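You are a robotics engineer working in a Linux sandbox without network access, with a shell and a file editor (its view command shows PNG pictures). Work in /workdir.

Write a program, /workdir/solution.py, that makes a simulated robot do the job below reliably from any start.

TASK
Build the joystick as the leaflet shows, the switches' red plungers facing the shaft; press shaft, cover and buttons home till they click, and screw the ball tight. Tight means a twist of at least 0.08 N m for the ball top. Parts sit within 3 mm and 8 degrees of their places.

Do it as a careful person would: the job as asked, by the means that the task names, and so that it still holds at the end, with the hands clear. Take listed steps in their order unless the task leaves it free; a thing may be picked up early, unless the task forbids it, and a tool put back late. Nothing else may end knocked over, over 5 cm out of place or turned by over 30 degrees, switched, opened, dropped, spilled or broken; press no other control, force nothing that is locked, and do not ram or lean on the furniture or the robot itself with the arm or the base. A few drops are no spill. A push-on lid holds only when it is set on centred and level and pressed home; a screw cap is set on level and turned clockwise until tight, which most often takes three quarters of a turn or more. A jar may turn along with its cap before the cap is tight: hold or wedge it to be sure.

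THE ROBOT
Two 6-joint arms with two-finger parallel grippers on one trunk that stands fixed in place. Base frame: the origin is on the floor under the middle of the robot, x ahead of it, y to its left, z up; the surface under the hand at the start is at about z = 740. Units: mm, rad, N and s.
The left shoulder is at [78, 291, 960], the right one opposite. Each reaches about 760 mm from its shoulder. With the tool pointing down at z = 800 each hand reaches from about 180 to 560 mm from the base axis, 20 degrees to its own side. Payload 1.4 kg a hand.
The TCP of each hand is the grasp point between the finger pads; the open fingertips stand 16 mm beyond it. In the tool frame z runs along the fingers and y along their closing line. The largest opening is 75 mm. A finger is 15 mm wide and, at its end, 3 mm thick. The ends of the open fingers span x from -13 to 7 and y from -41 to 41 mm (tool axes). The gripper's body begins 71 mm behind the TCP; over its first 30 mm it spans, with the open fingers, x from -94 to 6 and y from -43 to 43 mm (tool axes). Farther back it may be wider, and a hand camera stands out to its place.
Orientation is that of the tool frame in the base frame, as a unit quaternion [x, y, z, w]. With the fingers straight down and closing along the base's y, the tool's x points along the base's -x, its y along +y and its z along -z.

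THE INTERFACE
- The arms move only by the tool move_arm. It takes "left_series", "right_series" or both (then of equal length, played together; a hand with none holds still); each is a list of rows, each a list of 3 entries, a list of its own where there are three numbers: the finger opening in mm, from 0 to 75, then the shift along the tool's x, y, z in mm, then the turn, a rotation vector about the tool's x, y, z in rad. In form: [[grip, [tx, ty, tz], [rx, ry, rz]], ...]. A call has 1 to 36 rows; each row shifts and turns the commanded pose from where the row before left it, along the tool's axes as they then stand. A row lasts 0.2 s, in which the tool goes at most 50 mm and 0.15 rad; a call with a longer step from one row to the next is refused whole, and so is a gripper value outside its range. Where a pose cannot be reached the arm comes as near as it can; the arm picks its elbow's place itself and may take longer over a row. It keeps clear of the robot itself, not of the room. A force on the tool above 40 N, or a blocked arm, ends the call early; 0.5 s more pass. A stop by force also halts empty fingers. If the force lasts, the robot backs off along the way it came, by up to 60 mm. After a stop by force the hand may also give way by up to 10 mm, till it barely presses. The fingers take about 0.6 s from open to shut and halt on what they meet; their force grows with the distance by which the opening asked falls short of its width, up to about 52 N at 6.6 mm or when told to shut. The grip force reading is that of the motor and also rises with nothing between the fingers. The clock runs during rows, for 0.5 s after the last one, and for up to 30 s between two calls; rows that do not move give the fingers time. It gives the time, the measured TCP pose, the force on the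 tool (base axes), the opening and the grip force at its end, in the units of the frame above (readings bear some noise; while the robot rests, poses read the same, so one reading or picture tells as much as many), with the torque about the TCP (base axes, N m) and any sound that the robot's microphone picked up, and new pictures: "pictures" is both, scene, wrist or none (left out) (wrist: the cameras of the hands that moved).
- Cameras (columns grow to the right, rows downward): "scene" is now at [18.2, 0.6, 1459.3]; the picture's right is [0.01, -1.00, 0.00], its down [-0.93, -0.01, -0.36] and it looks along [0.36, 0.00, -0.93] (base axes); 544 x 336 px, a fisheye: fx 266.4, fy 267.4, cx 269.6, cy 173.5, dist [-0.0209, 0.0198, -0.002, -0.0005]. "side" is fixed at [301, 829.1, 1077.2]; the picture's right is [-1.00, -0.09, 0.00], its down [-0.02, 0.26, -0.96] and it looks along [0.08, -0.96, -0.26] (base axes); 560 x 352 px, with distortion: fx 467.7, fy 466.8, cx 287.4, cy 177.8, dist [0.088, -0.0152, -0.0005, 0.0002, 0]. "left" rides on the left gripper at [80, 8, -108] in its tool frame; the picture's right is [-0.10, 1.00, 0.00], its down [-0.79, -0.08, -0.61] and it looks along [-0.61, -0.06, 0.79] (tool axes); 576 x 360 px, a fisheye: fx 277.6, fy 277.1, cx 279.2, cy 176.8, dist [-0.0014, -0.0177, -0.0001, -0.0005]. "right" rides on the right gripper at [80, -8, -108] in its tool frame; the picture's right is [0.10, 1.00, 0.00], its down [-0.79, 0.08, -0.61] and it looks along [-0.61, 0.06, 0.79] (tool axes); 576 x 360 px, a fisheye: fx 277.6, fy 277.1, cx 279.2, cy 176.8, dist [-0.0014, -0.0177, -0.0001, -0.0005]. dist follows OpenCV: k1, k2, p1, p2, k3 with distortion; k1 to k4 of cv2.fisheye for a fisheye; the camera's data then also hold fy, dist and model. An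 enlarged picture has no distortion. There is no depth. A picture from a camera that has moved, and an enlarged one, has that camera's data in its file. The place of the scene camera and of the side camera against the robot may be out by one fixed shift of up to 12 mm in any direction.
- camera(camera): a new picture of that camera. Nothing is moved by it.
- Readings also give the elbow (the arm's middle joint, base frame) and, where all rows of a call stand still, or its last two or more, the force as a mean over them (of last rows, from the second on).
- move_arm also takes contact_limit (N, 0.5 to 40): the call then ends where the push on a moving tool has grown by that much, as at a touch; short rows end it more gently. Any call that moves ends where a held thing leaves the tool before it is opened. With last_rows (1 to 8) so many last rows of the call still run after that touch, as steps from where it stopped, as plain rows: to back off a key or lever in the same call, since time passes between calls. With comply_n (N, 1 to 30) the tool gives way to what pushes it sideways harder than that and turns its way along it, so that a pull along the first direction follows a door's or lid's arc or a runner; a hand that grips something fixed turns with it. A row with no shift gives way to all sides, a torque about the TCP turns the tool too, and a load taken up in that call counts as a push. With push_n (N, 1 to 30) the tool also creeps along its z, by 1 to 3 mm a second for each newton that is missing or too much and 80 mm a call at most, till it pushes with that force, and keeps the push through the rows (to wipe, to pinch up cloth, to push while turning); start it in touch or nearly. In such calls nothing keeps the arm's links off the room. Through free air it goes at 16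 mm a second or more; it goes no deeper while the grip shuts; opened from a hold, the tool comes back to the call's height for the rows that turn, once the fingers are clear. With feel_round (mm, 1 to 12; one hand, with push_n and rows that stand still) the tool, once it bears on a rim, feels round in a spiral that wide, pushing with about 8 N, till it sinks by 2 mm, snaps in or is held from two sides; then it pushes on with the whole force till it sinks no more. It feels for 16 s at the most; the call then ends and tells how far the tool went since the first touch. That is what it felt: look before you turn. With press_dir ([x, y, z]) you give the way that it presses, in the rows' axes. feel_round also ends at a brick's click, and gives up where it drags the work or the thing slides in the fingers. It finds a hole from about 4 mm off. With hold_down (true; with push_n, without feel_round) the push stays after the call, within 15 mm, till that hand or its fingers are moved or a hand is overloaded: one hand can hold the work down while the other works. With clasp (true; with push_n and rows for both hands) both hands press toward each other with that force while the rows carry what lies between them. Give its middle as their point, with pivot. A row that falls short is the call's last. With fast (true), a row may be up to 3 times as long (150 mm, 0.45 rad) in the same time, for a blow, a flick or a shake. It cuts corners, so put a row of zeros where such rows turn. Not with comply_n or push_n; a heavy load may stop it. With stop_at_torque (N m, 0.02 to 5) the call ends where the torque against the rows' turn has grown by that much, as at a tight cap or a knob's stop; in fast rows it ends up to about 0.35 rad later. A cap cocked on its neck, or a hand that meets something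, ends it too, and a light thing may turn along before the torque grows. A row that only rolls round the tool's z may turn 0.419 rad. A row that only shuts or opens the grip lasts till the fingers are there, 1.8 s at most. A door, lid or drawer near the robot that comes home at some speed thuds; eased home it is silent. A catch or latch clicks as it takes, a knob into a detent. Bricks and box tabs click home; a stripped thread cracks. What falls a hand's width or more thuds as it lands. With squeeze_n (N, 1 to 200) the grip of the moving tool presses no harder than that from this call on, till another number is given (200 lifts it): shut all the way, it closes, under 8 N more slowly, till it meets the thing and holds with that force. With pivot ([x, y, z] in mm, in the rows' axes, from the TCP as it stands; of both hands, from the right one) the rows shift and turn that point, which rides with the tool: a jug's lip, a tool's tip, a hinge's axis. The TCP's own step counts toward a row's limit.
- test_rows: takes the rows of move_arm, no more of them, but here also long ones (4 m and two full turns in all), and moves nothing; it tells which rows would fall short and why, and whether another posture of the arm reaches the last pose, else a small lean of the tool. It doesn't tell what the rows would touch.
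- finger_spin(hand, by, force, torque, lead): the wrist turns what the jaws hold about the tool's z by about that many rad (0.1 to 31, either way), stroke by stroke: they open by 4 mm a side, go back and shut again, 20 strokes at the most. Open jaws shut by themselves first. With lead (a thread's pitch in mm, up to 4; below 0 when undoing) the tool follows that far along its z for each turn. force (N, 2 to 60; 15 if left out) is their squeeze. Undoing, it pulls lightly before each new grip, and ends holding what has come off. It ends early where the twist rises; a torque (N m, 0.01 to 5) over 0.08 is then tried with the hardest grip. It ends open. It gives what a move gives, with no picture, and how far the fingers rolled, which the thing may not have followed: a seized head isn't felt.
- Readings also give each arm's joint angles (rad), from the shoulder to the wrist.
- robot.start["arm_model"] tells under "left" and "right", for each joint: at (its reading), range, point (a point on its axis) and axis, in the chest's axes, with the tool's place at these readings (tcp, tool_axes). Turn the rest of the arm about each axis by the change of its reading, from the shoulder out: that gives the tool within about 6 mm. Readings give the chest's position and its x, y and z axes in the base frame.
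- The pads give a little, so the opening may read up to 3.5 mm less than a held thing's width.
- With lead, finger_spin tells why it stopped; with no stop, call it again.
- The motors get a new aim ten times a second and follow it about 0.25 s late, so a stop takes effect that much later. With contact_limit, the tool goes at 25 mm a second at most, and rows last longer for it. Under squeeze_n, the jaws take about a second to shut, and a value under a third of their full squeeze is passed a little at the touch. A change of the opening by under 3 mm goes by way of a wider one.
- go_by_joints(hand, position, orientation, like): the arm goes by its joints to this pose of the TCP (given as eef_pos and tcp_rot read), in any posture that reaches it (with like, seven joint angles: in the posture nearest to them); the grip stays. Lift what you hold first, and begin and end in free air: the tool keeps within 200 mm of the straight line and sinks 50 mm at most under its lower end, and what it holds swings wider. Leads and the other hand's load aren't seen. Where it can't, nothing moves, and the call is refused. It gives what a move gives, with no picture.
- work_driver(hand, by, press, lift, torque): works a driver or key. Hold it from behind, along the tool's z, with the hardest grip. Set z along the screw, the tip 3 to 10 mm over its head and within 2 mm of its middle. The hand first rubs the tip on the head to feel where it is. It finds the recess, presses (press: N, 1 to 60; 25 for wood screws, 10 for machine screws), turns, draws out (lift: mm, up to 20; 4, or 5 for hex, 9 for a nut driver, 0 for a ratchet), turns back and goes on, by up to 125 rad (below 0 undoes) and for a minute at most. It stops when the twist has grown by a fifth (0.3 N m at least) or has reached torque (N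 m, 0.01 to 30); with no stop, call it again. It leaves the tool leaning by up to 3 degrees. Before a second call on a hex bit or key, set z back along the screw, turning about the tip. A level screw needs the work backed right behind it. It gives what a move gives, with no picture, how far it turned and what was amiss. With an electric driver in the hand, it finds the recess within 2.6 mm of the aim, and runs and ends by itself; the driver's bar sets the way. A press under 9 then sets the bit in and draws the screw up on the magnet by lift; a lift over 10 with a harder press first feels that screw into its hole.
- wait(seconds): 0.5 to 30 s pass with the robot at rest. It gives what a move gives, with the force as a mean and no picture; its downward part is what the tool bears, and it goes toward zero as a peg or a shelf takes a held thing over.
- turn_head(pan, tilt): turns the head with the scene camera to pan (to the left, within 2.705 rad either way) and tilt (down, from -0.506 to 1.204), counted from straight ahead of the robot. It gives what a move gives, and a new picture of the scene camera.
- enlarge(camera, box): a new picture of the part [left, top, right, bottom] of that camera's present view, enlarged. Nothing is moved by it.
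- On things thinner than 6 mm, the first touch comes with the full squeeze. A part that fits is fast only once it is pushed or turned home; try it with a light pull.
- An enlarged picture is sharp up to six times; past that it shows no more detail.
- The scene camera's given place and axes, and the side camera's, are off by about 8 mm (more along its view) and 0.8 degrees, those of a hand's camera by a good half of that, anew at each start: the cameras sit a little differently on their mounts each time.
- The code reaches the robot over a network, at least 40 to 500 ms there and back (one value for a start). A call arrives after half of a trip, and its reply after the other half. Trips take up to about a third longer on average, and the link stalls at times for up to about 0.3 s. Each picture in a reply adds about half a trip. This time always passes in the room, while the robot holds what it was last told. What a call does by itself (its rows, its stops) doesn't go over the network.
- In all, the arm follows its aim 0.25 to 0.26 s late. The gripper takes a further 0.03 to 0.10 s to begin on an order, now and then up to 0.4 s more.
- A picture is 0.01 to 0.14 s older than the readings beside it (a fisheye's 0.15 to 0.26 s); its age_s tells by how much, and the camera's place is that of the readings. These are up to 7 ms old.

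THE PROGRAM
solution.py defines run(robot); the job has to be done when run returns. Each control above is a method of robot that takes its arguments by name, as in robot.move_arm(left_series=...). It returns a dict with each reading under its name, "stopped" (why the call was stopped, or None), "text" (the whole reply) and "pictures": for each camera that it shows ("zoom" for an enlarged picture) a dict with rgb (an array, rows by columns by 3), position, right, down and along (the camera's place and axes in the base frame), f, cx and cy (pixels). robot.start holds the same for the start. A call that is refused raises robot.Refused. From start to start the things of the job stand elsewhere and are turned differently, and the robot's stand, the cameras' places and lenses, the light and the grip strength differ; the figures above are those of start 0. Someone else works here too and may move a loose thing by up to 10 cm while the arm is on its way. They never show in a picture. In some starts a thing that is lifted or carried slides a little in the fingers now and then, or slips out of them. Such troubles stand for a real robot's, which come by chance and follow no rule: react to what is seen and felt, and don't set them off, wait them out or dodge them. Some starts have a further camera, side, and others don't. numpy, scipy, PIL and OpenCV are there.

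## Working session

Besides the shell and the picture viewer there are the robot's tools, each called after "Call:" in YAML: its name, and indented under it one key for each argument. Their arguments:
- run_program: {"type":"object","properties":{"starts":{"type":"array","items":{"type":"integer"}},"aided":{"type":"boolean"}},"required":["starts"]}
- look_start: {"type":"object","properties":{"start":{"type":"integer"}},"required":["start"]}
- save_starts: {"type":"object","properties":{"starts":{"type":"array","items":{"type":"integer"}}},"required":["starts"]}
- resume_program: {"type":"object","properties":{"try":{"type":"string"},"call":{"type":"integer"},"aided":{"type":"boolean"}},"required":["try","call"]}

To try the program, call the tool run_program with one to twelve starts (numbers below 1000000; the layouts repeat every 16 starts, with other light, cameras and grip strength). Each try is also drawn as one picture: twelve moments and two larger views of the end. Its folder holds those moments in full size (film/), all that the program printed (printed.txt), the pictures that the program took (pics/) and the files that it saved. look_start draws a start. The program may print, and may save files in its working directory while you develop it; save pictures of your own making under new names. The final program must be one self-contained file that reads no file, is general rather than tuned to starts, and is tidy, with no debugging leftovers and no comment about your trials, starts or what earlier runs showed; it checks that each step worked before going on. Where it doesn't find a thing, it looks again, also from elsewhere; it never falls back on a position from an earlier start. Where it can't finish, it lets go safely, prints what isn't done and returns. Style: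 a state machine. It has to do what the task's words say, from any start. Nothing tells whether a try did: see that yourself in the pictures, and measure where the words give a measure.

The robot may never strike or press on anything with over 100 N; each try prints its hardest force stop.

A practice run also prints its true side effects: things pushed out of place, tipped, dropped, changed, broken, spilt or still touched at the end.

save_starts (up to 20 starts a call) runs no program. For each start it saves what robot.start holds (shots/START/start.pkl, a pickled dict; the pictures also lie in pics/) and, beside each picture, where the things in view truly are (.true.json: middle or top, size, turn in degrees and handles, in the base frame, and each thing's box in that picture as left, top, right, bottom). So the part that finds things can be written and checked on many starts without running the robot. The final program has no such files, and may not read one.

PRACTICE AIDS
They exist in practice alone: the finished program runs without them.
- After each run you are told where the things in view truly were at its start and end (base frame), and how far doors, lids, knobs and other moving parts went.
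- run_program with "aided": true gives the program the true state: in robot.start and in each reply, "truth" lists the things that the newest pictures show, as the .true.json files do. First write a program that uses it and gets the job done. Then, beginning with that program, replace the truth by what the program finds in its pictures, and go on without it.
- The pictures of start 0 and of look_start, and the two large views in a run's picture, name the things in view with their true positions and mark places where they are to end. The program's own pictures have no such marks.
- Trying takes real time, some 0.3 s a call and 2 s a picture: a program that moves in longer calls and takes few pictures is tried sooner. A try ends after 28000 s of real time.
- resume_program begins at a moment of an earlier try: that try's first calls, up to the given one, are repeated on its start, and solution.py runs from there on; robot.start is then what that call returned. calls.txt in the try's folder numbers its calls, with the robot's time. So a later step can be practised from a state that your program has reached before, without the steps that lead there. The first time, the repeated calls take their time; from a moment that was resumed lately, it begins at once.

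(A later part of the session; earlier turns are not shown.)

Call:
run_program:
  starts: [33,35,37,44]
  aided: true

```text
start 33: the program ran to its end; ended at 415 s after 199 calls; force stops 0; side effects: none; picture: runs/027_start33/film.png
truly, at the start (base frame, mm): joystick base middle [365.0, 106.0, 756.0], turned 95.0 degrees; micro switch middle [481.0, 120.0, 745.0], turned -99.0 degrees; micro switch middle [277.0, -183.0, 745.0], turned 161.0 degrees; micro switch middle [224.0, 42.0, 745.0], turned 11.0 degrees; micro switch middle [421.0, -18.0, 745.0], turned -95.0 degrees; actuator ring middle [358.0, -162.0, 746.0], turned -29.0 degrees; dust sleeve middle [475.0, -62.0, 756.0], turned -105.0 degrees; steel shaft middle [367.0, -1.0, 791.0], turned -94.0 degrees; joystick cover middle [499.0, 247.0, 764.0], turned -6.0 degrees; fire button middle [234.0, 172.0, 754.0], turned 147.0 degrees; fire button middle [247.0, 238.0, 754.0], turned -52.0 degrees; ball top middle [292.0, 5.0, 757.0], turned 34.0 degrees; parts holder middle [365.0, -28.0, 748.0], turned -94.0 degrees; address label middle [463.0, 435.0, 815.0], turned -90.0 degrees; label feeder middle [507.0, 435.0, 777.0], turned -90.0 degrees; brown mailer right inner wall middle [324.0, 556.0, 741.0], turned to 0.0 degrees (shut 90.0, open 0.0)
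truly, at the end (base frame, mm): joystick base middle [365.0, 106.0, 756.0], turned 95.0 degrees; micro switch middle [372.0, 104.0, 769.0], turned -85.0 degrees; micro switch middle [326.0, 106.0, 769.0], turned 95.0 degrees; micro switch middle [338.0, 231.0, 745.0], turned 148.0 degrees; micro switch middle [350.0, 128.0, 769.0], turned 4.0 degrees; actuator ring middle [358.0, -162.0, 746.0], turned -29.0 degrees; dust sleeve middle [475.0, -62.0, 756.0], turned -105.0 degrees; steel shaft middle [367.0, -1.0, 791.0], turned -94.0 degrees; joystick cover middle [499.0, 247.0, 764.0], turned -6.0 degrees; fire button middle [234.0, 172.0, 754.0], turned 147.0 degrees; fire button middle [247.0, 238.0, 754.0], turned -52.0 degrees; ball top middle [292.0, 5.0, 757.0], turned 34.0 degrees; brown mailer right inner wall middle [324.0, 556.0, 741.0], turned to 0.0 degrees (shut 90.0, open 0.0); address label middle [463.0, 435.0, 815.0], turned -90.0 degrees; brown mailer right wall top middle [324.0, 585.0, 741.0], turned to 0.0 degrees (shut 90.0, open 0.0); brown mailer right front ear middle [247.0, 623.0, 741.0], turned to -0.0 degrees (shut 90.0, open 0.0)
truly, parts that move: brown mailer right inner wall turns from 90 (shut) to 0 (open) degrees: 0 at the start, 0 to 0 on the way, 0 at the end; brown mailer right wall top turns from 90 (shut) to 0 (open) degrees: 0 at the start, 0 to 0 on the way, 0 at the end; brown mailer right front ear turns from 90 (shut) to 0 (open) degrees: -0 at the start, -0 to -0 on the way, -0 at the end

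start 35: the program ran to its end; ended at 882 s after 454 calls; force stops 0; side effects: none; picture: runs/027_start35/film.png
truly, at the start (base frame, mm): joystick base middle [459.0, 32.0, 756.0], turned -81.0 degrees; micro switch middle [375.0, -60.0, 745.0], turned 85.0 degrees; micro switch middle [618.0, -111.0, 745.0], turned -78.0 degrees; micro switch middle [454.0, -98.0, 745.0], turned -8.0 degrees; micro switch middle [650.0, 65.0, 745.0], turned 89.0 degrees; actuator ring middle [341.0, 228.0, 746.0], turned 111.0 degrees; dust sleeve middle [357.0, -165.0, 756.0], turned -116.0 degrees; steel shaft middle [524.0, -140.0, 791.0], turned -57.0 degrees; joystick cover middle [454.0, 223.0, 764.0], turned 12.0 degrees; fire button middle [311.0, -103.0, 754.0], turned 35.0 degrees; fire button middle [306.0, 86.0, 754.0], turned 74.0 degrees; ball top middle [601.0, -3.0, 757.0], turned -149.0 degrees; parts holder middle [539.0, -162.0, 748.0], turned -57.0 degrees
truly, at the end (base frame, mm): joystick base middle [459.0, 32.0, 756.0], turned -81.0 degrees; micro switch middle [451.0, 33.0, 769.0], turned 100.0 degrees; micro switch middle [497.0, 35.0, 769.0], turned -81.0 degrees; micro switch middle [475.0, 11.0, 769.0], turned -171.0 degrees; micro switch middle [474.0, 57.0, 769.0], turned 9.0 degrees; actuator ring middle [341.0, 228.0, 746.0], turned 111.0 degrees; dust sleeve middle [357.0, -165.0, 756.0], turned -116.0 degrees; steel shaft middle [475.0, 34.0, 797.0], turned -82.0 degrees; joystick cover middle [454.0, 223.0, 764.0], turned 12.0 degrees; fire button middle [311.0, -103.0, 754.0], turned 35.0 degrees; fire button middle [306.0, 86.0, 754.0], turned 74.0 degrees; ball top middle [601.0, -3.0, 757.0], turned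 -149.0 degrees; brown mailer right front ear middle [347.0, 573.0, 741.0], turned to -0.0 degrees (shut 90.0, open 0.0); brown mailer right inner wall middle [424.0, 506.0, 741.0], turned to 0.0 degrees (shut 90.0, open 0.0); brown mailer right wall top middle [424.0, 535.0, 741.0], turned to 0.0 degrees (shut 90.0, open 0.0); brown mailer right outer wall middle [424.0, 565.0, 741.0], turned to -0.0 degrees (shut 90.0, open 0.0)
truly, parts that move: brown mailer right front ear turns from 90 (shut) to 0 (open) degrees: -0 at the start, -0 to -0 on the way, -0 at the end; brown mailer right inner wall turns from 90 (shut) to 0 (open) degrees: 0 at the start, 0 to 0 on the way, 0 at the end; brown mailer right wall top turns from 90 (shut) to 0 (open) degrees: 0 at the start, 0 to 0 on the way, 0 at the end; brown mailer right outer wall turns from 90 (shut) to 0 (open) degrees: -0 at the start, -0 to -0 on the way, -0 at the end

start 37: the program ran to its end; ended at 952 s after 439 calls; force stops 0; side effects: none; picture: runs/027_start37/film.png
truly, at the start (base frame, mm): joystick base middle [354.0, -82.0, 756.0], turned -90.0 degrees; micro switch middle [242.0, -109.0, 745.0], turned -54.0 degrees; micro switch middle [488.0, -127.0, 745.0], turned -92.0 degrees; micro switch middle [479.0, -50.0, 745.0], turned 124.0 degrees; micro switch middle [245.0, -307.0, 745.0], turned -126.0 degrees; actuator ring middle [238.0, -224.0, 746.0], turned 55.0 degrees; dust sleeve middle [321.0, -314.0, 756.0], turned 18.0 degrees; steel shaft middle [432.0, -186.0, 791.0], turned -87.0 degrees; joystick cover middle [434.0, 70.0, 764.0], turned -123.0 degrees; fire button middle [301.0, 63.0, 754.0], turned -62.0 degrees; fire button middle [245.0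, 46.0, 754.0], turned -40.0 degrees; ball top middle [366.0, -212.0, 757.0], turned -29.0 degrees; parts holder middle [434.0, -213.0, 748.0], turned -87.0 degrees; address label middle [463.0, 285.0, 815.0], turned -90.0 degrees; label feeder middle [507.0, 285.0, 777.0], turned -90.0 degrees; brown mailer right inner wall middle [324.0, 406.0, 741.0], turned to 0.0 degrees (shut 90.0, open 0.0)
truly, at the end (base frame, mm): joystick base middle [354.0, -82.0, 756.0], turned -90.0 degrees; micro switch middle [347.0, -79.0, 769.0], turned 89.0 degrees; micro switch middle [393.0, -85.0, 769.0], turned -90.0 degrees; micro switch middle [373.0, -59.0, 769.0], turned 0.0 degrees; micro switch middle [367.0, -105.0, 769.0], turned -180.0 degrees; actuator ring middle [370.0, -82.0, 770.0], turned 40.0 degrees; dust sleeve middle [321.0, -314.0, 756.0], turned 18.0 degrees; steel shaft middle [370.0, -82.0, 797.0], turned -91.0 degrees; joystick cover middle [354.0, -82.0, 777.0], turned -90.0 degrees; fire button middle [295.0, 50.0, 754.0], turned -49.0 degrees; fire button middle [310.0, -104.0, 783.0], turned -69.0 degrees; ball top middle [366.0, -212.0, 757.0], turned -29.0 degrees; brown mailer right front ear middle [247.0, 473.0, 741.0], turned to -0.0 degrees (shut 90.0, open 0.0); brown mailer right wall top middle [324.0, 435.0, 741.0], turned to 0.0 degrees (shut 90.0, open 0.0); brown mailer right inner wall middle [324.0, 406.0, 741.0], turned to 0.0 degrees (shut 90.0, open 0.0); brown mailer right outer wall middle [324.0, 465.0, 741.0], turned to -0.0 degrees (shut 90.0, open 0.0)
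truly, parts that move: brown mailer right inner wall turns from 90 (shut) to 0 (open) degrees: 0 at the start, 0 to 0 on the way, 0 at the end; brown mailer right front ear turns from 90 (shut) to 0 (open) degrees: -0 at the start, -0 to -0 on the way, -0 at the end; brown mailer right wall top turns from 90 (shut) to 0 (open) degrees: 0 at the start, 0 to 0 on the way, 0 at the end; brown mailer right outer wall turns from 90 (shut) to 0 (open) degrees: -0 at the start, -0 to -0 on the way, -0 at the end

start 44: the program ran to its end; ended at 195 s after 120 calls; force stops 0; side effects: none; picture: runs/027_start44/film.png
truly, at the start (base frame, mm): joystick base middle [587.0, 123.0, 756.0], turned 83.0 degrees; micro switch middle [427.0, 67.0, 745.0], turned 79.0 degrees; micro switch middle [471.0, 194.0, 745.0], turned -52.0 degrees; micro switch middle [380.0, 125.0, 745.0], turned -3.0 degrees; micro switch middle [511.0, -21.0, 745.0], turned -136.0 degrees; actuator ring middle [468.0, 135.0, 746.0], turned -129.0 degrees; dust sleeve middle [443.0, -127.0, 756.0], turned -105.0 degrees; steel shaft middle [670.0, 2.0, 791.0], turned -98.0 degrees; joystick cover middle [483.0, 340.0, 764.0], turned -64.0 degrees; fire button middle [373.0, 9.0, 754.0], turned 142.0 degrees; fire button middle [479.0, 38.0, 754.0], turned -73.0 degrees; ball top middle [606.0, 257.0, 757.0], turned 141.0 degrees; address label middle [613.0, 485.0, 815.0], turned -90.0 degrees
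truly, at the end (base frame, mm): joystick base middle [587.0, 123.0, 756.0], turned 83.0 degrees; micro switch middle [427.0, 67.0, 745.0], turned 79.0 degrees; micro switch middle [366.0, 208.0, 745.0], turned -118.0 degrees; micro switch middle [380.0, 125.0, 745.0], turned -3.0 degrees; micro switch middle [511.0, -21.0, 745.0], turned -136.0 degrees; actuator ring middle [468.0, 135.0, 746.0], turned -129.0 degrees; dust sleeve middle [443.0, -127.0, 756.0], turned -105.0 degrees; steel shaft middle [670.0, 2.0, 791.0], turned -98.0 degrees; joystick cover middle [483.0, 340.0, 764.0], turned -64.0 degrees; fire button middle [373.0, 9.0, 754.0], turned 142.0 degrees; fire button middle [479.0, 38.0, 754.0], turned -73.0 degrees; ball top middle [606.0, 257.0, 757.0], turned 141.0 degrees; brown mailer right front ear middle [397.0, 673.0, 741.0], turned to -0.0 degrees (shut 90.0, open 0.0); brown mailer right inner wall middle [474.0, 606.0, 741.0], turned to 0.0 degrees (shut 90.0, open 0.0); brown mailer right wall top middle [474.0, 635.0, 741.0], turned to 0.0 degrees (shut 90.0, open 0.0); brown mailer right outer wall middle [474.0, 665.0, 741.0], turned to -0.0 degrees (shut 90.0, open 0.0)
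truly, parts that move: brown mailer right front ear turns from 90 (shut) to 0 (open) degrees: -0 at the start, -0 to -0 on the way, -0 at the end; brown mailer right inner wall turns from 90 (shut) to 0 (open) degrees: 0 at the start, 0 to 0 on the way, 0 at the end; brown mailer right wall top turns from 90 (shut) to 0 (open) degrees: 0 at the start, 0 to 0 on the way, 0 at the end; brown mailer right outer wall turns from 90 (shut) to 0 (open) degrees: -0 at the start, -0 to -0 on the way, -0 at the end
```

```bash
cd /workdir && ls && wc -l src/*.py && grep -n "Trouble\|Not done\| plan \| ! " runs/027_start*/printed.txt | cut -c1-260
```

```text
__pycache__
an1.py
an2.py
an3.py
an4.py
an5.py
an6.py
an7.py
b1.py
b2.py
build.sh
bundle.py
cal1.py
cal2.pkl
cal2.py
cal3.pkl
cal3.py
cal4.py
cal5.py
cal6.pkl
cal6.py
cal7.py
cal8.py
cal9.pkl
cal9.py
dev.py
dev0.py
dump.py
ed.py
exp_a.py
exp_arm.py
go.py
go0.py
hooks.py
kin.py
kin0.py
lib0.py
lib1.py
mont.py
pics
pl1.py
pl2.py
runs
shots
solution.py
src
src_v1
start0
sv1.py
sv2.py
sv3.py
sv4.py
t1.py
  238 src/a_geom.py
  120 src/b_kin.py
  178 src/c_parts.py
  244 src/d_vision.py
  275 src/e_world.py
  277 src/f_plan.py
  190 src/g_arm.py
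   79 src/h_eyes.py
  453 src/i_job.py
 2054 total
runs/027_start33/printed.txt:13: 23 plan switch 1 switch left (-2.9, 0, 8) -0.0 2.12 [488.8 119.8 740. ] False 0.0
runs/027_start33/printed.txt:48: 51 plan switch 2 switch left (0, 2.1, 8) -0.0 3.15 [430.  -17.7 740. ] False 0.0
runs/027_start33/printed.txt:77: 73 plan switch 3 switch right (-2.9, 0, 8) 0.2 3.0 [ 283.5 -189.8  740. ] False 0.0
runs/027_start33/printed.txt:122:107 plan switch 4 switch left (-2.9, 0, 8) -0.2 5.69 [223.6  44.1 740. ] True 0.3
runs/027_start33/printed.txt:131:Trouble in set_down: the switch is not seen in the fingers
runs/027_start33/printed.txt:142:Trouble in set_down: the switch is not seen in the fingers
runs/027_start33/printed.txt:153:Trouble in set_down: the switch is not seen in the fingers
runs/027_start33/printed.txt:164:Trouble in set_down: the switch is not seen in the fingers
runs/027_start33/printed.txt:175:Trouble in set_down: the switch is not seen in the fingers
runs/027_start33/printed.txt:186:Trouble in set_down: the switch is not seen in the fingers
runs/027_start33/printed.txt:197:Trouble in set_down: the switch is not seen in the fingers
runs/027_start33/printed.txt:200:Trouble in give_up: the switch is not seen in the fingers
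runs/027_start33/printed.txt:202:Not done: switch 4, shaft, ring, cover, button 1, button 2, sleeve, ball
runs/027_start35/printed.txt:16: 39 plan switch 1 switch left (0, 2.1, 8) -0.0 2.4 [377.1 -63.1 740. ] False 0.0
runs/027_start35/printed.txt:45: 63 plan switch 2 switch right (-2.9, 0, 8) -0.0 3.08 [454.9 -92.8 740. ] False 0.0
runs/027_start35/printed.txt:73: 86 plan switch 3 switch right (-2.9, 0, 8) 0.55 8.19 [ 624.4 -102.7  739.9] True -0.3
runs/027_start35/printed.txt:82:Trouble in set_down: the switch is not seen in the fingers
runs/027_start35/printed.txt:177:Trouble in insert: the switch 3 does not go in
runs/027_start35/printed.txt:193:214 plan switch 3 switch left (0, 2.1, 8) 0.2 2.7 [330.5  13.3 740. ] False 0.0
runs/027_start35/printed.txt:227:241 plan switch 4 switch left (-2.9, 0, 8) 0.7 8.23 [652.3  67.1 739.7] True -0.3
runs/027_start35/printed.txt:239:258 plan switch 4 switch left (0, 2.1, 8) -0.0 2.15 [352.1 157.4 739.9] False 0.0
runs/027_start35/printed.txt:266:278 plan shaft shaft right (0, 0, 66) 0.38 2.18 [ 527.3 -134.1  746.2] False 0.0
runs/027_start35/printed.txt:284:   ! 296 move_arm heard: snap
runs/027_start35/printed.txt:291:Trouble in choose: no hand can bring the ring to its place
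runs/027_start35/printed.txt:302:Trouble in choose: no hand can bring the ring to its place
runs/027_start35/printed.txt:313:Trouble in choose: no hand can bring the ring to its place
runs/027_start35/printed.txt:324:Trouble in choose: no hand can bring the ring to its place
runs/027_start35/printed.txt:335:Trouble in choose: no hand can bring the ring to its place
runs/027_start35/printed.txt:346:Trouble in choose: no hand can bring the ring to its place
runs/027_start35/printed.txt:357:Trouble in choose: no hand can bring the ring to its place
runs/027_start35/printed.txt:360:Not done: ring, cover, button 1, button 2, sleeve, ball
runs/027_start37/printed.txt:12:Trouble in sight: the base is not where it was
runs/027_start37/printed.txt:21: 34 plan switch 1 switch right (0, 2.1, 8) -0.0 1.85 [ 252.1 -106.6  740. ] False 0.0
runs/027_start37/printed.txt:51: 56 plan switch 2 switch right (0, 2.1, 8) -0.0 1.72 [ 259.1 -305.8  740. ] False 0.0
runs/027_start37/printed.txt:84: 80 plan switch 3 switch right (0, 2.1, 8) -0.0 2.24 [ 501.3 -122.7  739.9] False 0.0
runs/027_start37/printed.txt:112:101 plan switch 4 switch right (0, 2.1, 8) -0.0 2.26 [488.7 -51.9 739.9] False 0.0
runs/027_start37/printed.txt:141:123 plan shaft shaft right (0, 0, 66) -0.0 0.8 [ 442.  -183.9  746.3] False 0.0
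runs/027_start37/printed.txt:161:   ! 141 move_arm heard: snap
runs/027_start37/printed.txt:167:144 plan ring ring right (0, 0, 8.5) -0.0 1.34 [ 248.6 -223.3  740. ] False 0.0
runs/027_start37/printed.txt:202:170 plan cover cover left (0.0, 16.0, 43) 0.2 1.77 [444.   73.  740.2] False 0.0
runs/027_start37/printed.txt:228:   ! 195 move_arm heard: snap
runs/027_start37/printed.txt:234:198 plan button 1 button right (0, 0, 28) -0.0 1.43 [256.   48.4 740. ] False 0.0
runs/027_start37/printed.txt:241:Trouble in fetch: the fingers did not get the button
runs/027_start37/printed.txt:249:219 plan button 1 button right (0, 0, 28) -0.0 1.43 [255.8  48.3 740. ] False 0.0
runs/027_start37/printed.txt:265:   ! 234 move_arm heard: snap
runs/027_start37/printed.txt:271:237 plan button 2 button left (0, 0, 28) -0.0 1.54 [311.1  66.  740.1] False 0.0
runs/027_start37/printed.txt:279:   ! 248 move_arm stopped in row 1 (left hand): the held thing left the tool; the commanded pose is now the measured one
runs/027_start37/printed.txt:280:Trouble in carry: stopped in row 1 (left hand): the held thing left the tool; the commanded pose is now the measured one
runs/027_start37/printed.txt:292:Trouble in choose: no button is found
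runs/027_start37/printed.txt:304:Trouble in choose: no button is found
runs/027_start37/printed.txt:316:Trouble in choose: no button is found
runs/027_start37/printed.txt:328:Trouble in choose: no button is found
runs/027_start37/printed.txt:340:Trouble in choose: no button is found
runs/027_start37/printed.txt:352:Trouble in choose: no button is found
runs/027_start37/printed.txt:355:Not done: button 2, sleeve, ball
runs/027_start44/printed.txt:12:Trouble in sight: the base is not where it was
runs/027_start44/printed.txt:21: 34 plan switch 1 switch left (-2.9, 0, 8) 0.38 3.33 [479.  194.6 740. ] False 0.0
runs/027_start44/printed.txt:35:Trouble in align: the base is not where it was
runs/027_start44/printed.txt:47:Trouble in set_down: the switch is not where it was
runs/027_start44/printed.txt:55: 79 plan switch 1 switch left (-2.9, 0, 8) 0.38 3.1 [374.4 204.8 740. ] False 0.0
runs/027_start44/printed.txt:58:Trouble in fetch: the switch is not where it was
runs/027_start44/printed.txt:66: 91 plan switch 1 switch left (-2.9, 0, 8) 0.38 3.11 [374.8 204.7 740. ] False 0.0
runs/027_start44/printed.txt:69:Trouble in fetch: the switch is not where it was
runs/027_start44/printed.txt:77:103 plan switch 1 switch left (-2.9, 0, 8) 0.38 3.12 [374.9 204.7 740. ] False 0.0
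runs/027_start44/printed.txt:80:Trouble in fetch: the switch is not where it was
runs/027_start44/printed.txt:88:115 plan switch 1 switch left (-2.9, 0, 8) 0.38 3.12 [374.9 204.7 740. ] False 0.0
runs/027_start44/printed.txt:91:Trouble in fetch: the switch is not where it was
runs/027_start44/printed.txt:94:Not done: switch 1, switch 2, switch 3, switch 4, shaft, ring, cover, button 1, button 2, sleeve, ball
```

```bash
cd /workdir && cat src/i_job.py
```

```text
# ----------------------------------------------------------------------------
# The job: a state machine in which each state returns the next one
# ----------------------------------------------------------------------------

PATIENCE = 6  # troubles that one step may have
THREAD = 6.0  # the length of the ball's thread, at 1 mm a turn
TIGHT = 0.17  # N m beyond the running torque


@dataclass(eq=False)
class Step:
    name: str
    kind: Kind
    seat: np.ndarray  # in the base's frame
    catches: tuple  # heights above the seat at which the part can catch on something
    clear: float  # the height above the seat at which it is brought in
    drop: float = 0.0  # the height above the seat at which it is let go
    clicks: bool = False
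    done: bool = False
    troubles: int = 0
    relays: int = 0


def leaflet_steps():
    return [*[Step(f"switch {k + 1}", SWITCH, seat, (9.5,), 26)
              for k, seat in enumerate(SWITCH_SEATS)],
            Step("shaft", SHAFT, pose([*AXIS, 13]), (11.5,), 36, clicks=True),
            Step("ring", RING, pose([*AXIS, SOCKET_TOP]), (78.5, 68.5), 94, drop=11),
            Step("cover", COVER, pose([0, 0, 12]), (58, 15), 104, clicks=True),
            *[Step(f"button {k + 1}", BUTTON, pose([*hole, 28]), (18,), 34, clicks=True)
              for k, hole in enumerate(BUTTON_HOLES)],
            Step("sleeve", SLEEVE, pose([*AXIS, 61]), (42, 32), 58),
            Step("ball", BALL, pose([*AXIS, 95]), (8,), 24, drop=THREAD)]


class Job:
    def __init__(self, robot):
        self.robot, self.world = robot, World()
        self.eyes = Eyes(robot, self.world)
        self.arms = {hand: Arm(robot, self.world, hand) for hand in SIDES}
        self.base, self.steps = self.world.the(BASE), leaflet_steps()
        self.world.the(SHAFT).sit(self.world.the(HOLDER), SHAFT_IN_HOLDER)
        self.arm = self.plan = self.stroke = None
        self.seat = self.goal = None  # the part's seat in the base's frame, and as last seen
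        self.catches, self.attempts = [], 0
        self.turned, self.torques = 0.0, []

    @property
    def step(self):
        return next((step for step in self.steps if not step.done), None)

    def run(self, state):
        while state:
            checkpoint(self, state)  #D
            try:
                state = state()
            except (Trouble, self.robot.Refused, np.linalg.LinAlgError) as trouble:
                print(f"Trouble in {state.__name__}: {trouble}")
                state = self.after_trouble(state)
        undone = [step.name for step in self.steps if not step.done]
        print("Not done: " + ", ".join(undone) if undone else "The joystick is built.")

    def after_trouble(self, state):
        if state == self.finish:
            return None
        if self.step is None or state == self.give_up:
            return self.finish
        self.step.troubles += 1
        return self.recover if self.step.troubles <= PATIENCE else self.give_up

    # -- helpers --

    def use(self, arm):
        for other in self.arms.values():
            if other is not arm:
                other.park()
        self.arm = arm
        return arm

    def loose_parts(self):
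        return [part for part in self.world.all(self.step.kind)
                if part.host is not self.base and (part.host or part).pose is not None]

    def look_at_seat(self, radius=60):
        """Measure the held part and its seat in one picture."""
        arm, kind = self.arm, self.step.kind
        middle = apply(arm.tool @ arm.held, UP * kind.height / 3)
        view = arm.view(middle, max(radius, kind.radius + 15))
        self.eyes.see_load(arm, view)
        self.goal = self.eyes.see(view, self.base, 0.4 if kind is COVER else 0.5) @ self.seat

    def miss(self):
        return difference(self.arm.tool @ self.arm.held, self.goal)

    def above_seat(self, height, aside=(0, 0)):
        """The tool's pose that has the held part so high above its seat."""
        return shifted(self.goal, [*aside, height]) @ inverse(self.arm.held)

    def clicked(self):
        return self.step.clicks and any(word in self.arm.sounds for word in ("snap", "click"))

    def let_go(self, rise):
        arm = self.arm
        arm.let_go(Clutter(self.world).opening(arm.tool, self.plan.hold.width)[0])
        arm.ease(shifted(arm.tool, UP * rise), 5, learn=False)

    # -- states: getting to know the bench --

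    def prepare(self):
        for arm in self.arms.values():
            arm.park()
            arm.calibrate()
        return self.survey

    def survey(self):
        for arm in self.arms.values():
            arm.park()
        self.eyes.scan_from_head()
        return self.look_around

    def look_around(self):
        """Look with the hands' cameras for what the head did not find."""
        for (x, z, tilt), arm in product(((300, 1000, 0.0), (440, 960, 0.4)), self.arms.values()):
            if any(not thing.kind.rough for thing in self.world.missing()):
                self.use(arm).travel(hand_down([x, 190 * arm.side, z], 0, tilt),
                                     None if arm.load else 75)
                self.eyes.scan_from_hand(arm)
        if self.base.pose is None:
            raise Trouble("the base is not found")
        return self.sight

    def sight(self):
        """Each arm looks at the base from high above, which ties it to the head's view."""
        for arm in self.arms.values():
            if not arm.tied:
                away = (self.base.pose[:3, 3] - swivel_point(arm.side)) * [1, 1, 0]
                stand = swivel_point(arm.side) + away * min(1, 400 / norm(away)) + UP * -70
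                self.use(arm).travel(hand_down(stand, math.atan2(away[1], away[0])), 75)
                self.eyes.see(arm.view(self.base.pose[:3, 3], 110), self.base)
                arm.tied = True
        return self.choose

    # -- states: taking a part --

    def choose(self):
        step = self.step
        if step is None:
            return self.finish
        if any(arm.load for arm in self.arms.values()):
            return self.choose_again
        if step.kind is BALL and self.world.the(BALL).host:
            return self.reach_ball
        planner, parts = Planner(self.world, step), self.loose_parts()
        if not parts:
            raise Trouble(f"no {step.kind.name} is found")
        plan = cheapest(map(planner.direct, parts))
        if plan is None or plan.cost > 4.5 and not step.relays:
            plan = (cheapest(map(planner.relay, parts)) or plan
                    or cheapest(planner.clearing(part, self.steps) for part in parts))
        if plan is None or plan.relay and step.relays > 4:
            raise Trouble(f"no hand can bring the {step.kind.name} to its place")
        self.plan = plan
        log("plan", None, [], step.name, plan.part.kind.name, plan.hand, plan.hold.point, round(math.asin(-plan.grasp[2, 0]), 2), round(plan.cost, 2), plan.part.place[:3, 3], plan.relay, plan.skew)  #D
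        return self.fetch

    def choose_again(self):
        """With a part still in the hand: try its seat anew, or set it down for a fresh hold."""
        arm = self.use(self.arms[self.plan.hand])
        planner = Planner(self.world, self.step)
        grips = Grips(self.world, arm.load).only(arm.hand, self.plan.hold, inverse(arm.held))
        onward = arm.load.kind is self.step.kind and planner.to_seat(grips)
        if not onward or self.step.troubles % 2 == 0 and arm.load.kind is not SHAFT:
            onward = planner.to_bench([grips], self.base.pose[:3, 3]) or onward
        if not onward:
            raise Trouble(f"there is no place for the {arm.load.kind.name}")
        self.plan = onward
        return self.set_down if onward.relay else self.carry

    def fetch(self):
        plan, part = self.plan, self.plan.part
        arm, carrier = self.use(self.arms[plan.hand]), part.host or part
        planned, grasp = part.place, pose(yaw=plan.skew) @ plan.grasp
        gap = Clutter(self.world, part).opening(planned @ grasp, plan.hold.spread(plan.skew))[0]
        above = part.kind.height - plan.hold.point[2] + 24
        arm.travel(shifted(planned @ grasp, UP * above), min(75, gap + 16))
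        self.eyes.see(arm.view(part.place[:3, 3], carrier.kind.radius + 28), carrier)
        arm.grip = gap
        arm.ease(shifted(part.place @ grasp, UP * (above - 10)))
        self.eyes.see(arm.view(part.place[:3, 3], carrier.kind.radius + 12), carrier)
        if abs(wrap(heading(part.place) - heading(planned))) > 0.3:
            return self.choose
        for _ in range(3):
            miss = arm.ease(part.place @ grasp)
            log("down", None, [], miss * DEG, arm.droop * 1e3)  #D
            if np.abs(miss[:3]).max() < 1.3:
                break
        arm.take_hold(part, part.place @ pose(yaw=plan.skew), plan.hold)
        arm.play(arm.line(shifted(arm.tool, UP * 20), 4) + arm.droop)
        return self.set_down if plan.relay else self.carry

    def set_down(self):
        arm, target = self.arm, self.plan.target
        part = arm.load
        arm.travel(shifted(target, UP * 20) @ inverse(arm.held))
        self.eyes.see_load(arm, arm.view((arm.tool @ arm.held)[:3, 3], part.kind.radius + 28))
        arm.ease(shifted(target, UP * -1) @ inverse(arm.held), learn=False)
        arm.push(target @ inverse(arm.held), 1.5)
        stands = arm.tool @ arm.held
        self.let_go(part.kind.height - self.plan.hold.point[2] + 22)
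        self.world.put(part, pose([*stands[:2, 3], TABLE], yaw=heading(stands)), 3, 0.1)
        self.step.relays += 1
        self.eyes.see(arm.view(part.pose[:3, 3], part.kind.radius + 28), part)
        return self.choose

    # -- states: fitting a part --

    def carry(self):
        arm, step = self.arm, self.step
        self.seat = min(turned(step.kind, step.seat), key=lambda seat: abs(wrap(
            heading(self.base.pose @ seat) - heading(self.plan.target))))
        self.goal = self.base.pose @ self.seat
        self.catches, self.attempts, arm.sounds = list(step.catches), 0, ""
        if step.kind is COVER:
            return self.peer
        arm.travel(self.above_seat(step.clear))
        self.look_at_seat()
        return self.align

    def peer(self):
        """The cover will hide the base, so look at that from a little to one side."""
        arm, over = self.arm, self.above_seat(self.step.clear)
        facing = heading(over @ pose(matrix=FLIP))
        asides = [shifted(over, rot(UP * (facing + turn)) @ [far, 0, 0])
                  for turn, far in ((0, 45), (0.8, 50), (-0.8, 50), (1.6, 55), (-1.6, 55))]
        arm.travel(next((at for at in asides if strain(self.world, arm.hand, at) < np.inf), over))
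        view = arm.view(self.base.pose[:3, 3], 90)
        self.eyes.see_load(arm, view)
        self.goal = self.eyes.see(view, self.base) @ self.seat
        arm.ease(self.above_seat(self.step.clear), 8)
        return self.align

    def align(self):
        for _ in range(3):
            self.arm.ease(self.above_seat(self.catches[0] + 5), 3.5)
            self.look_at_seat()
            log("hover", None, [], self.miss() * DEG, self.arm.droop * 1e3)  #D
            if norm(self.miss()[:2]) < 1.4:
                break
        return self.insert

    def insert(self):
        """Try the part lightly at its next catch; each new attempt aims a little aside."""
        arm, catch = self.arm, self.catches[0]
        asides = [(0, 0), (0, 0), *circle(1.2, count=5)]
        if self.attempts >= len(asides):
            raise Trouble(f"the {self.step.name} does not go in")
        tool = self.above_seat(catch - 3, asides[self.attempts])
        arm.ease(tool, 1.5, learn=False)
        arm.push(tool, 2.5)
        self.world.doubt(self.base, 0.5, 0.005)
        log("peck", None, [], self.miss() * DEG, arm.force)  #D
        if self.step.kind is BALL:
            return self.start_thread
        if self.miss()[2] > catch - 2.2:
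            self.attempts += 1
            return self.align
        self.catches.pop(0)
        return self.align if self.catches else self.lower

    def lower(self):
        arm, step = self.arm, self.step
        arm.ease(self.above_seat(step.drop), 2.5, learn=False)
        if step.drop:
            return self.release
        for force in (4, 8, 12, 17, 23) if step.clicks else (4,):
            if not self.clicked():
                arm.push(self.above_seat(0), force)
                log("press", None, [], force, self.miss() * DEG, arm.force)  #D
        if self.clicked():
            return self.release
        self.look_at_seat()
        miss = self.miss()
        log("seen", None, [], miss * DEG, arm.force)  #D
        if norm(miss[:2]) > 2.2 or miss[2] > (1.5 if step.clicks else 3) or norm(miss[3:]) > 0.12:
            return self.try_again
        return self.release if not step.clicks or arm.tug() else self.try_again

    def try_again(self):
        self.catches = self.catches or list(self.step.catches[-1:])
        self.attempts += 1
        self.arm.ease(shifted(self.arm.tool, UP * (self.catches[0] + 5 - self.miss()[2])), 3.5)
        return self.align

    def release(self):
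        step, top = self.step, self.step.kind.height - self.plan.hold.point[2]
        self.let_go(max(top, step.catches[0] - step.drop if step.kind is RING else 0) + 20)
        self.world.doubt(self.base, 1.0, 0.01)
        return self.accept if step.clicks else self.check

    def check(self):
        arm, step = self.arm, self.step
        view = arm.view(apply(self.base.pose, self.seat[:3, 3]), 50)
        found = self.eyes.see_seated(view, step.kind, self.seat)
        miss = None if found is None else difference(found, self.seat)
        if found is None or miss[2] < -4.5:
            raise Trouble(f"the {step.name} is not in its place")
        if miss[2] < 4.5 and norm(miss[:2]) < 2.8 and norm(miss[3:]) < 0.13:
            return self.accept
        place = self.base.pose @ shifted(found, UP * max(0, step.drop - miss[2]))
        arm.ease(place @ inverse(arm.held))
        arm.take_hold(self.plan.part, place, self.plan.hold)
        return self.try_again

    def accept(self):
        self.plan.part.sit(self.base, self.seat)
        self.step.done, self.arm.sounds = True, ""
        truth(self.robot)  #D
        return self.choose

    # -- states: screwing the ball on --

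    def start_thread(self):
        """Turn the ball as far as this hold allows, and try it with a light pull."""
        arm, miss = self.arm, self.miss()
        if norm(miss[:2]) > 2.2 or miss[2] > self.catches[0] + 1.5:
            return self.try_again
        tool, centre = arm.tool, apply(arm.tool @ arm.held, BALL_CENTRE)
        angles = np.arange(0, 2.3, 0.1)
        room = turning_room(self.world, arm.hand, tool, centre, angles[1:])
        angle = angles[(room + [False]).index(False)]
        for start, end in pieces(angle, 0.45):
            arm.swing(tool, centre, start, end, 3)
        if not arm.tug():
            arm.swing(shifted(tool, UP * 10), centre, angle + 0.01, 0, 0)
            return self.try_again
        self.turned = angle
        arm.load.sit(self.base, self.step.seat)
        self.let_go(32)
        return self.reach_ball

    def ball_centre(self, base):
        height = max(0, THREAD - self.turned / (2 * math.pi))
        return apply(base @ self.step.seat, BALL_CENTRE) + UP * height

    def reach_ball(self):
        self.world.doubt(self.base, 1.5, 0.02)
        centre = self.ball_centre(self.base.pose)
        self.stroke = best_stroke(self.world, centre)
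        if self.stroke is None:
            raise Trouble("no hand can turn the ball")
        arm = self.use(self.arms[self.stroke.hand])
        arm.travel(shifted(self.stroke.first, centre + UP * 40), STROKE_GAP + 10)
        log("stroke", None, [], self.stroke.hand, math.asin(-self.stroke.first[2, 0]), self.stroke.angle)  #D
        if self.ball_height() is None:
            self.world.the(BALL).lose()
            raise Trouble("the ball is not on the shaft")
        return self.screw

    def ball_height(self):
        """How far above its seat the ball is seen; None if it is not there."""
        seat = self.world.the(BALL).seat
        view = self.arm.view(apply(self.base.pose, [*AXIS, 70]), 80)
        found = self.eyes.see_seated(view, BALL, seat)
        return None if found is None else found[2, 3] - seat[2, 3]

    def screw(self):
        """One stroke of the wrist round the shaft, in pieces between which the torque is read."""
        arm, stroke = self.arm, self.stroke
        if self.turned > 2 * math.pi * (THREAD + 5):
            raise Trouble("the ball does not get tight")
        self.world.doubt(self.base, 0.7, 0.007)
        view = arm.view(apply(self.base.pose, [*AXIS, 50]), 75)
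        centre = self.ball_centre(self.eyes.see(view, self.base))
        tool = shifted(stroke.first, centre)
        arm.grip = STROKE_GAP
        arm.ease(tool, 4)
        arm.set_grip(0)
        if abs(arm.gap - BALL.holds[0].width + 1.5) > 3.5:
            raise Trouble("the ball is not between the fingers")
        near_end = self.turned + stroke.angle > 2 * math.pi * (THREAD - 0.8)
        for start, end in pieces(stroke.angle, 0.2 if near_end else 0.4):
            arm.swing(tool, centre, start, end, 2)
            self.turned += end - start
            if self.resists():
                arm.swing(tool, centre, end, end + 0.06, 2)
                if self.resists():
                    return self.check_ball
        log("turned", None, [], self.turned, np.array(self.torques[-len(pieces(stroke.angle, 0.2 if near_end else 0.4)):]) * 100, arm.gap)  #D
        arm.let_go(STROKE_GAP)
        arm.swing(tool, centre, stroke.angle, 0, 0)
        return self.screw

    def resists(self):
        self.torques.append(self.arm.torque[2])
        return self.torques[-1] > TIGHT + np.clip(np.median(self.torques), 0.03, 0.12)

    def check_ball(self):
        """A ball that resists is tight only if it is all the way down."""
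        arm = self.arm
        log("tight", None, [], self.turned, np.array(self.torques[-8:]) * 100)  #D
        arm.let_go(STROKE_GAP + 6)
        arm.ease(shifted(arm.tool, UP * 30), 5, learn=False)
        self.world.doubt(self.base, 5, 0.1)
        height = self.ball_height()
        if height is None or height > 2 and self.turned < 2 * math.pi * (THREAD - 0.7):
            raise Trouble("the ball is not all the way down")
        self.step.done = True
        truth(self.robot)  #D
        return self.finish

    # -- states: troubles and the end --

    def recover(self):
        """Get the hand out of the work, keeping a part that it still has, and look afresh."""
        arm = self.arm
        if arm and not arm.parked:
            if arm.load and self.clicked():
                self.let_go(40)
                self.accept()
            elif arm.load and (arm.load.host or not arm.has(self.plan.hold)):
                arm.let_go(self.plan.hold.width + 10)
            elif not arm.load and arm.grip < arm.gap:
                arm.let_go(arm.gap + 12)
            arm.withdraw()
        for thing in self.world.standing():
            self.world.doubt(thing, 1.5, 0.02)
        return self.survey if self.arm else self.prepare

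    def give_up(self):
        arm = self.arm
        if arm and arm.load and arm.has(self.plan.hold):
            arm.withdraw()
            grips = Grips(self.world, arm.load).only(arm.hand, self.plan.hold, inverse(arm.held))
            spots, costs = free_spots(self.world, arm.load, arm.tool[:3, 3])
            if plan := grips.plan(spots, extras=costs):
                self.plan = plan
                self.set_down()
        return self.finish

    def finish(self):
        if self.arm and not self.arm.parked:
            if self.arm.grip < self.arm.gap:
                self.arm.let_go(self.arm.gap + 12)
            self.arm.withdraw()
        for arm in self.arms.values():
            arm.park()
        return None


def pieces(angle, size):
    """An angle cut into equal pieces of at most this size."""
    cuts = np.linspace(0, angle, math.ceil(angle / size) + 1)
    return list(zip(cuts, cuts[1:]))
```

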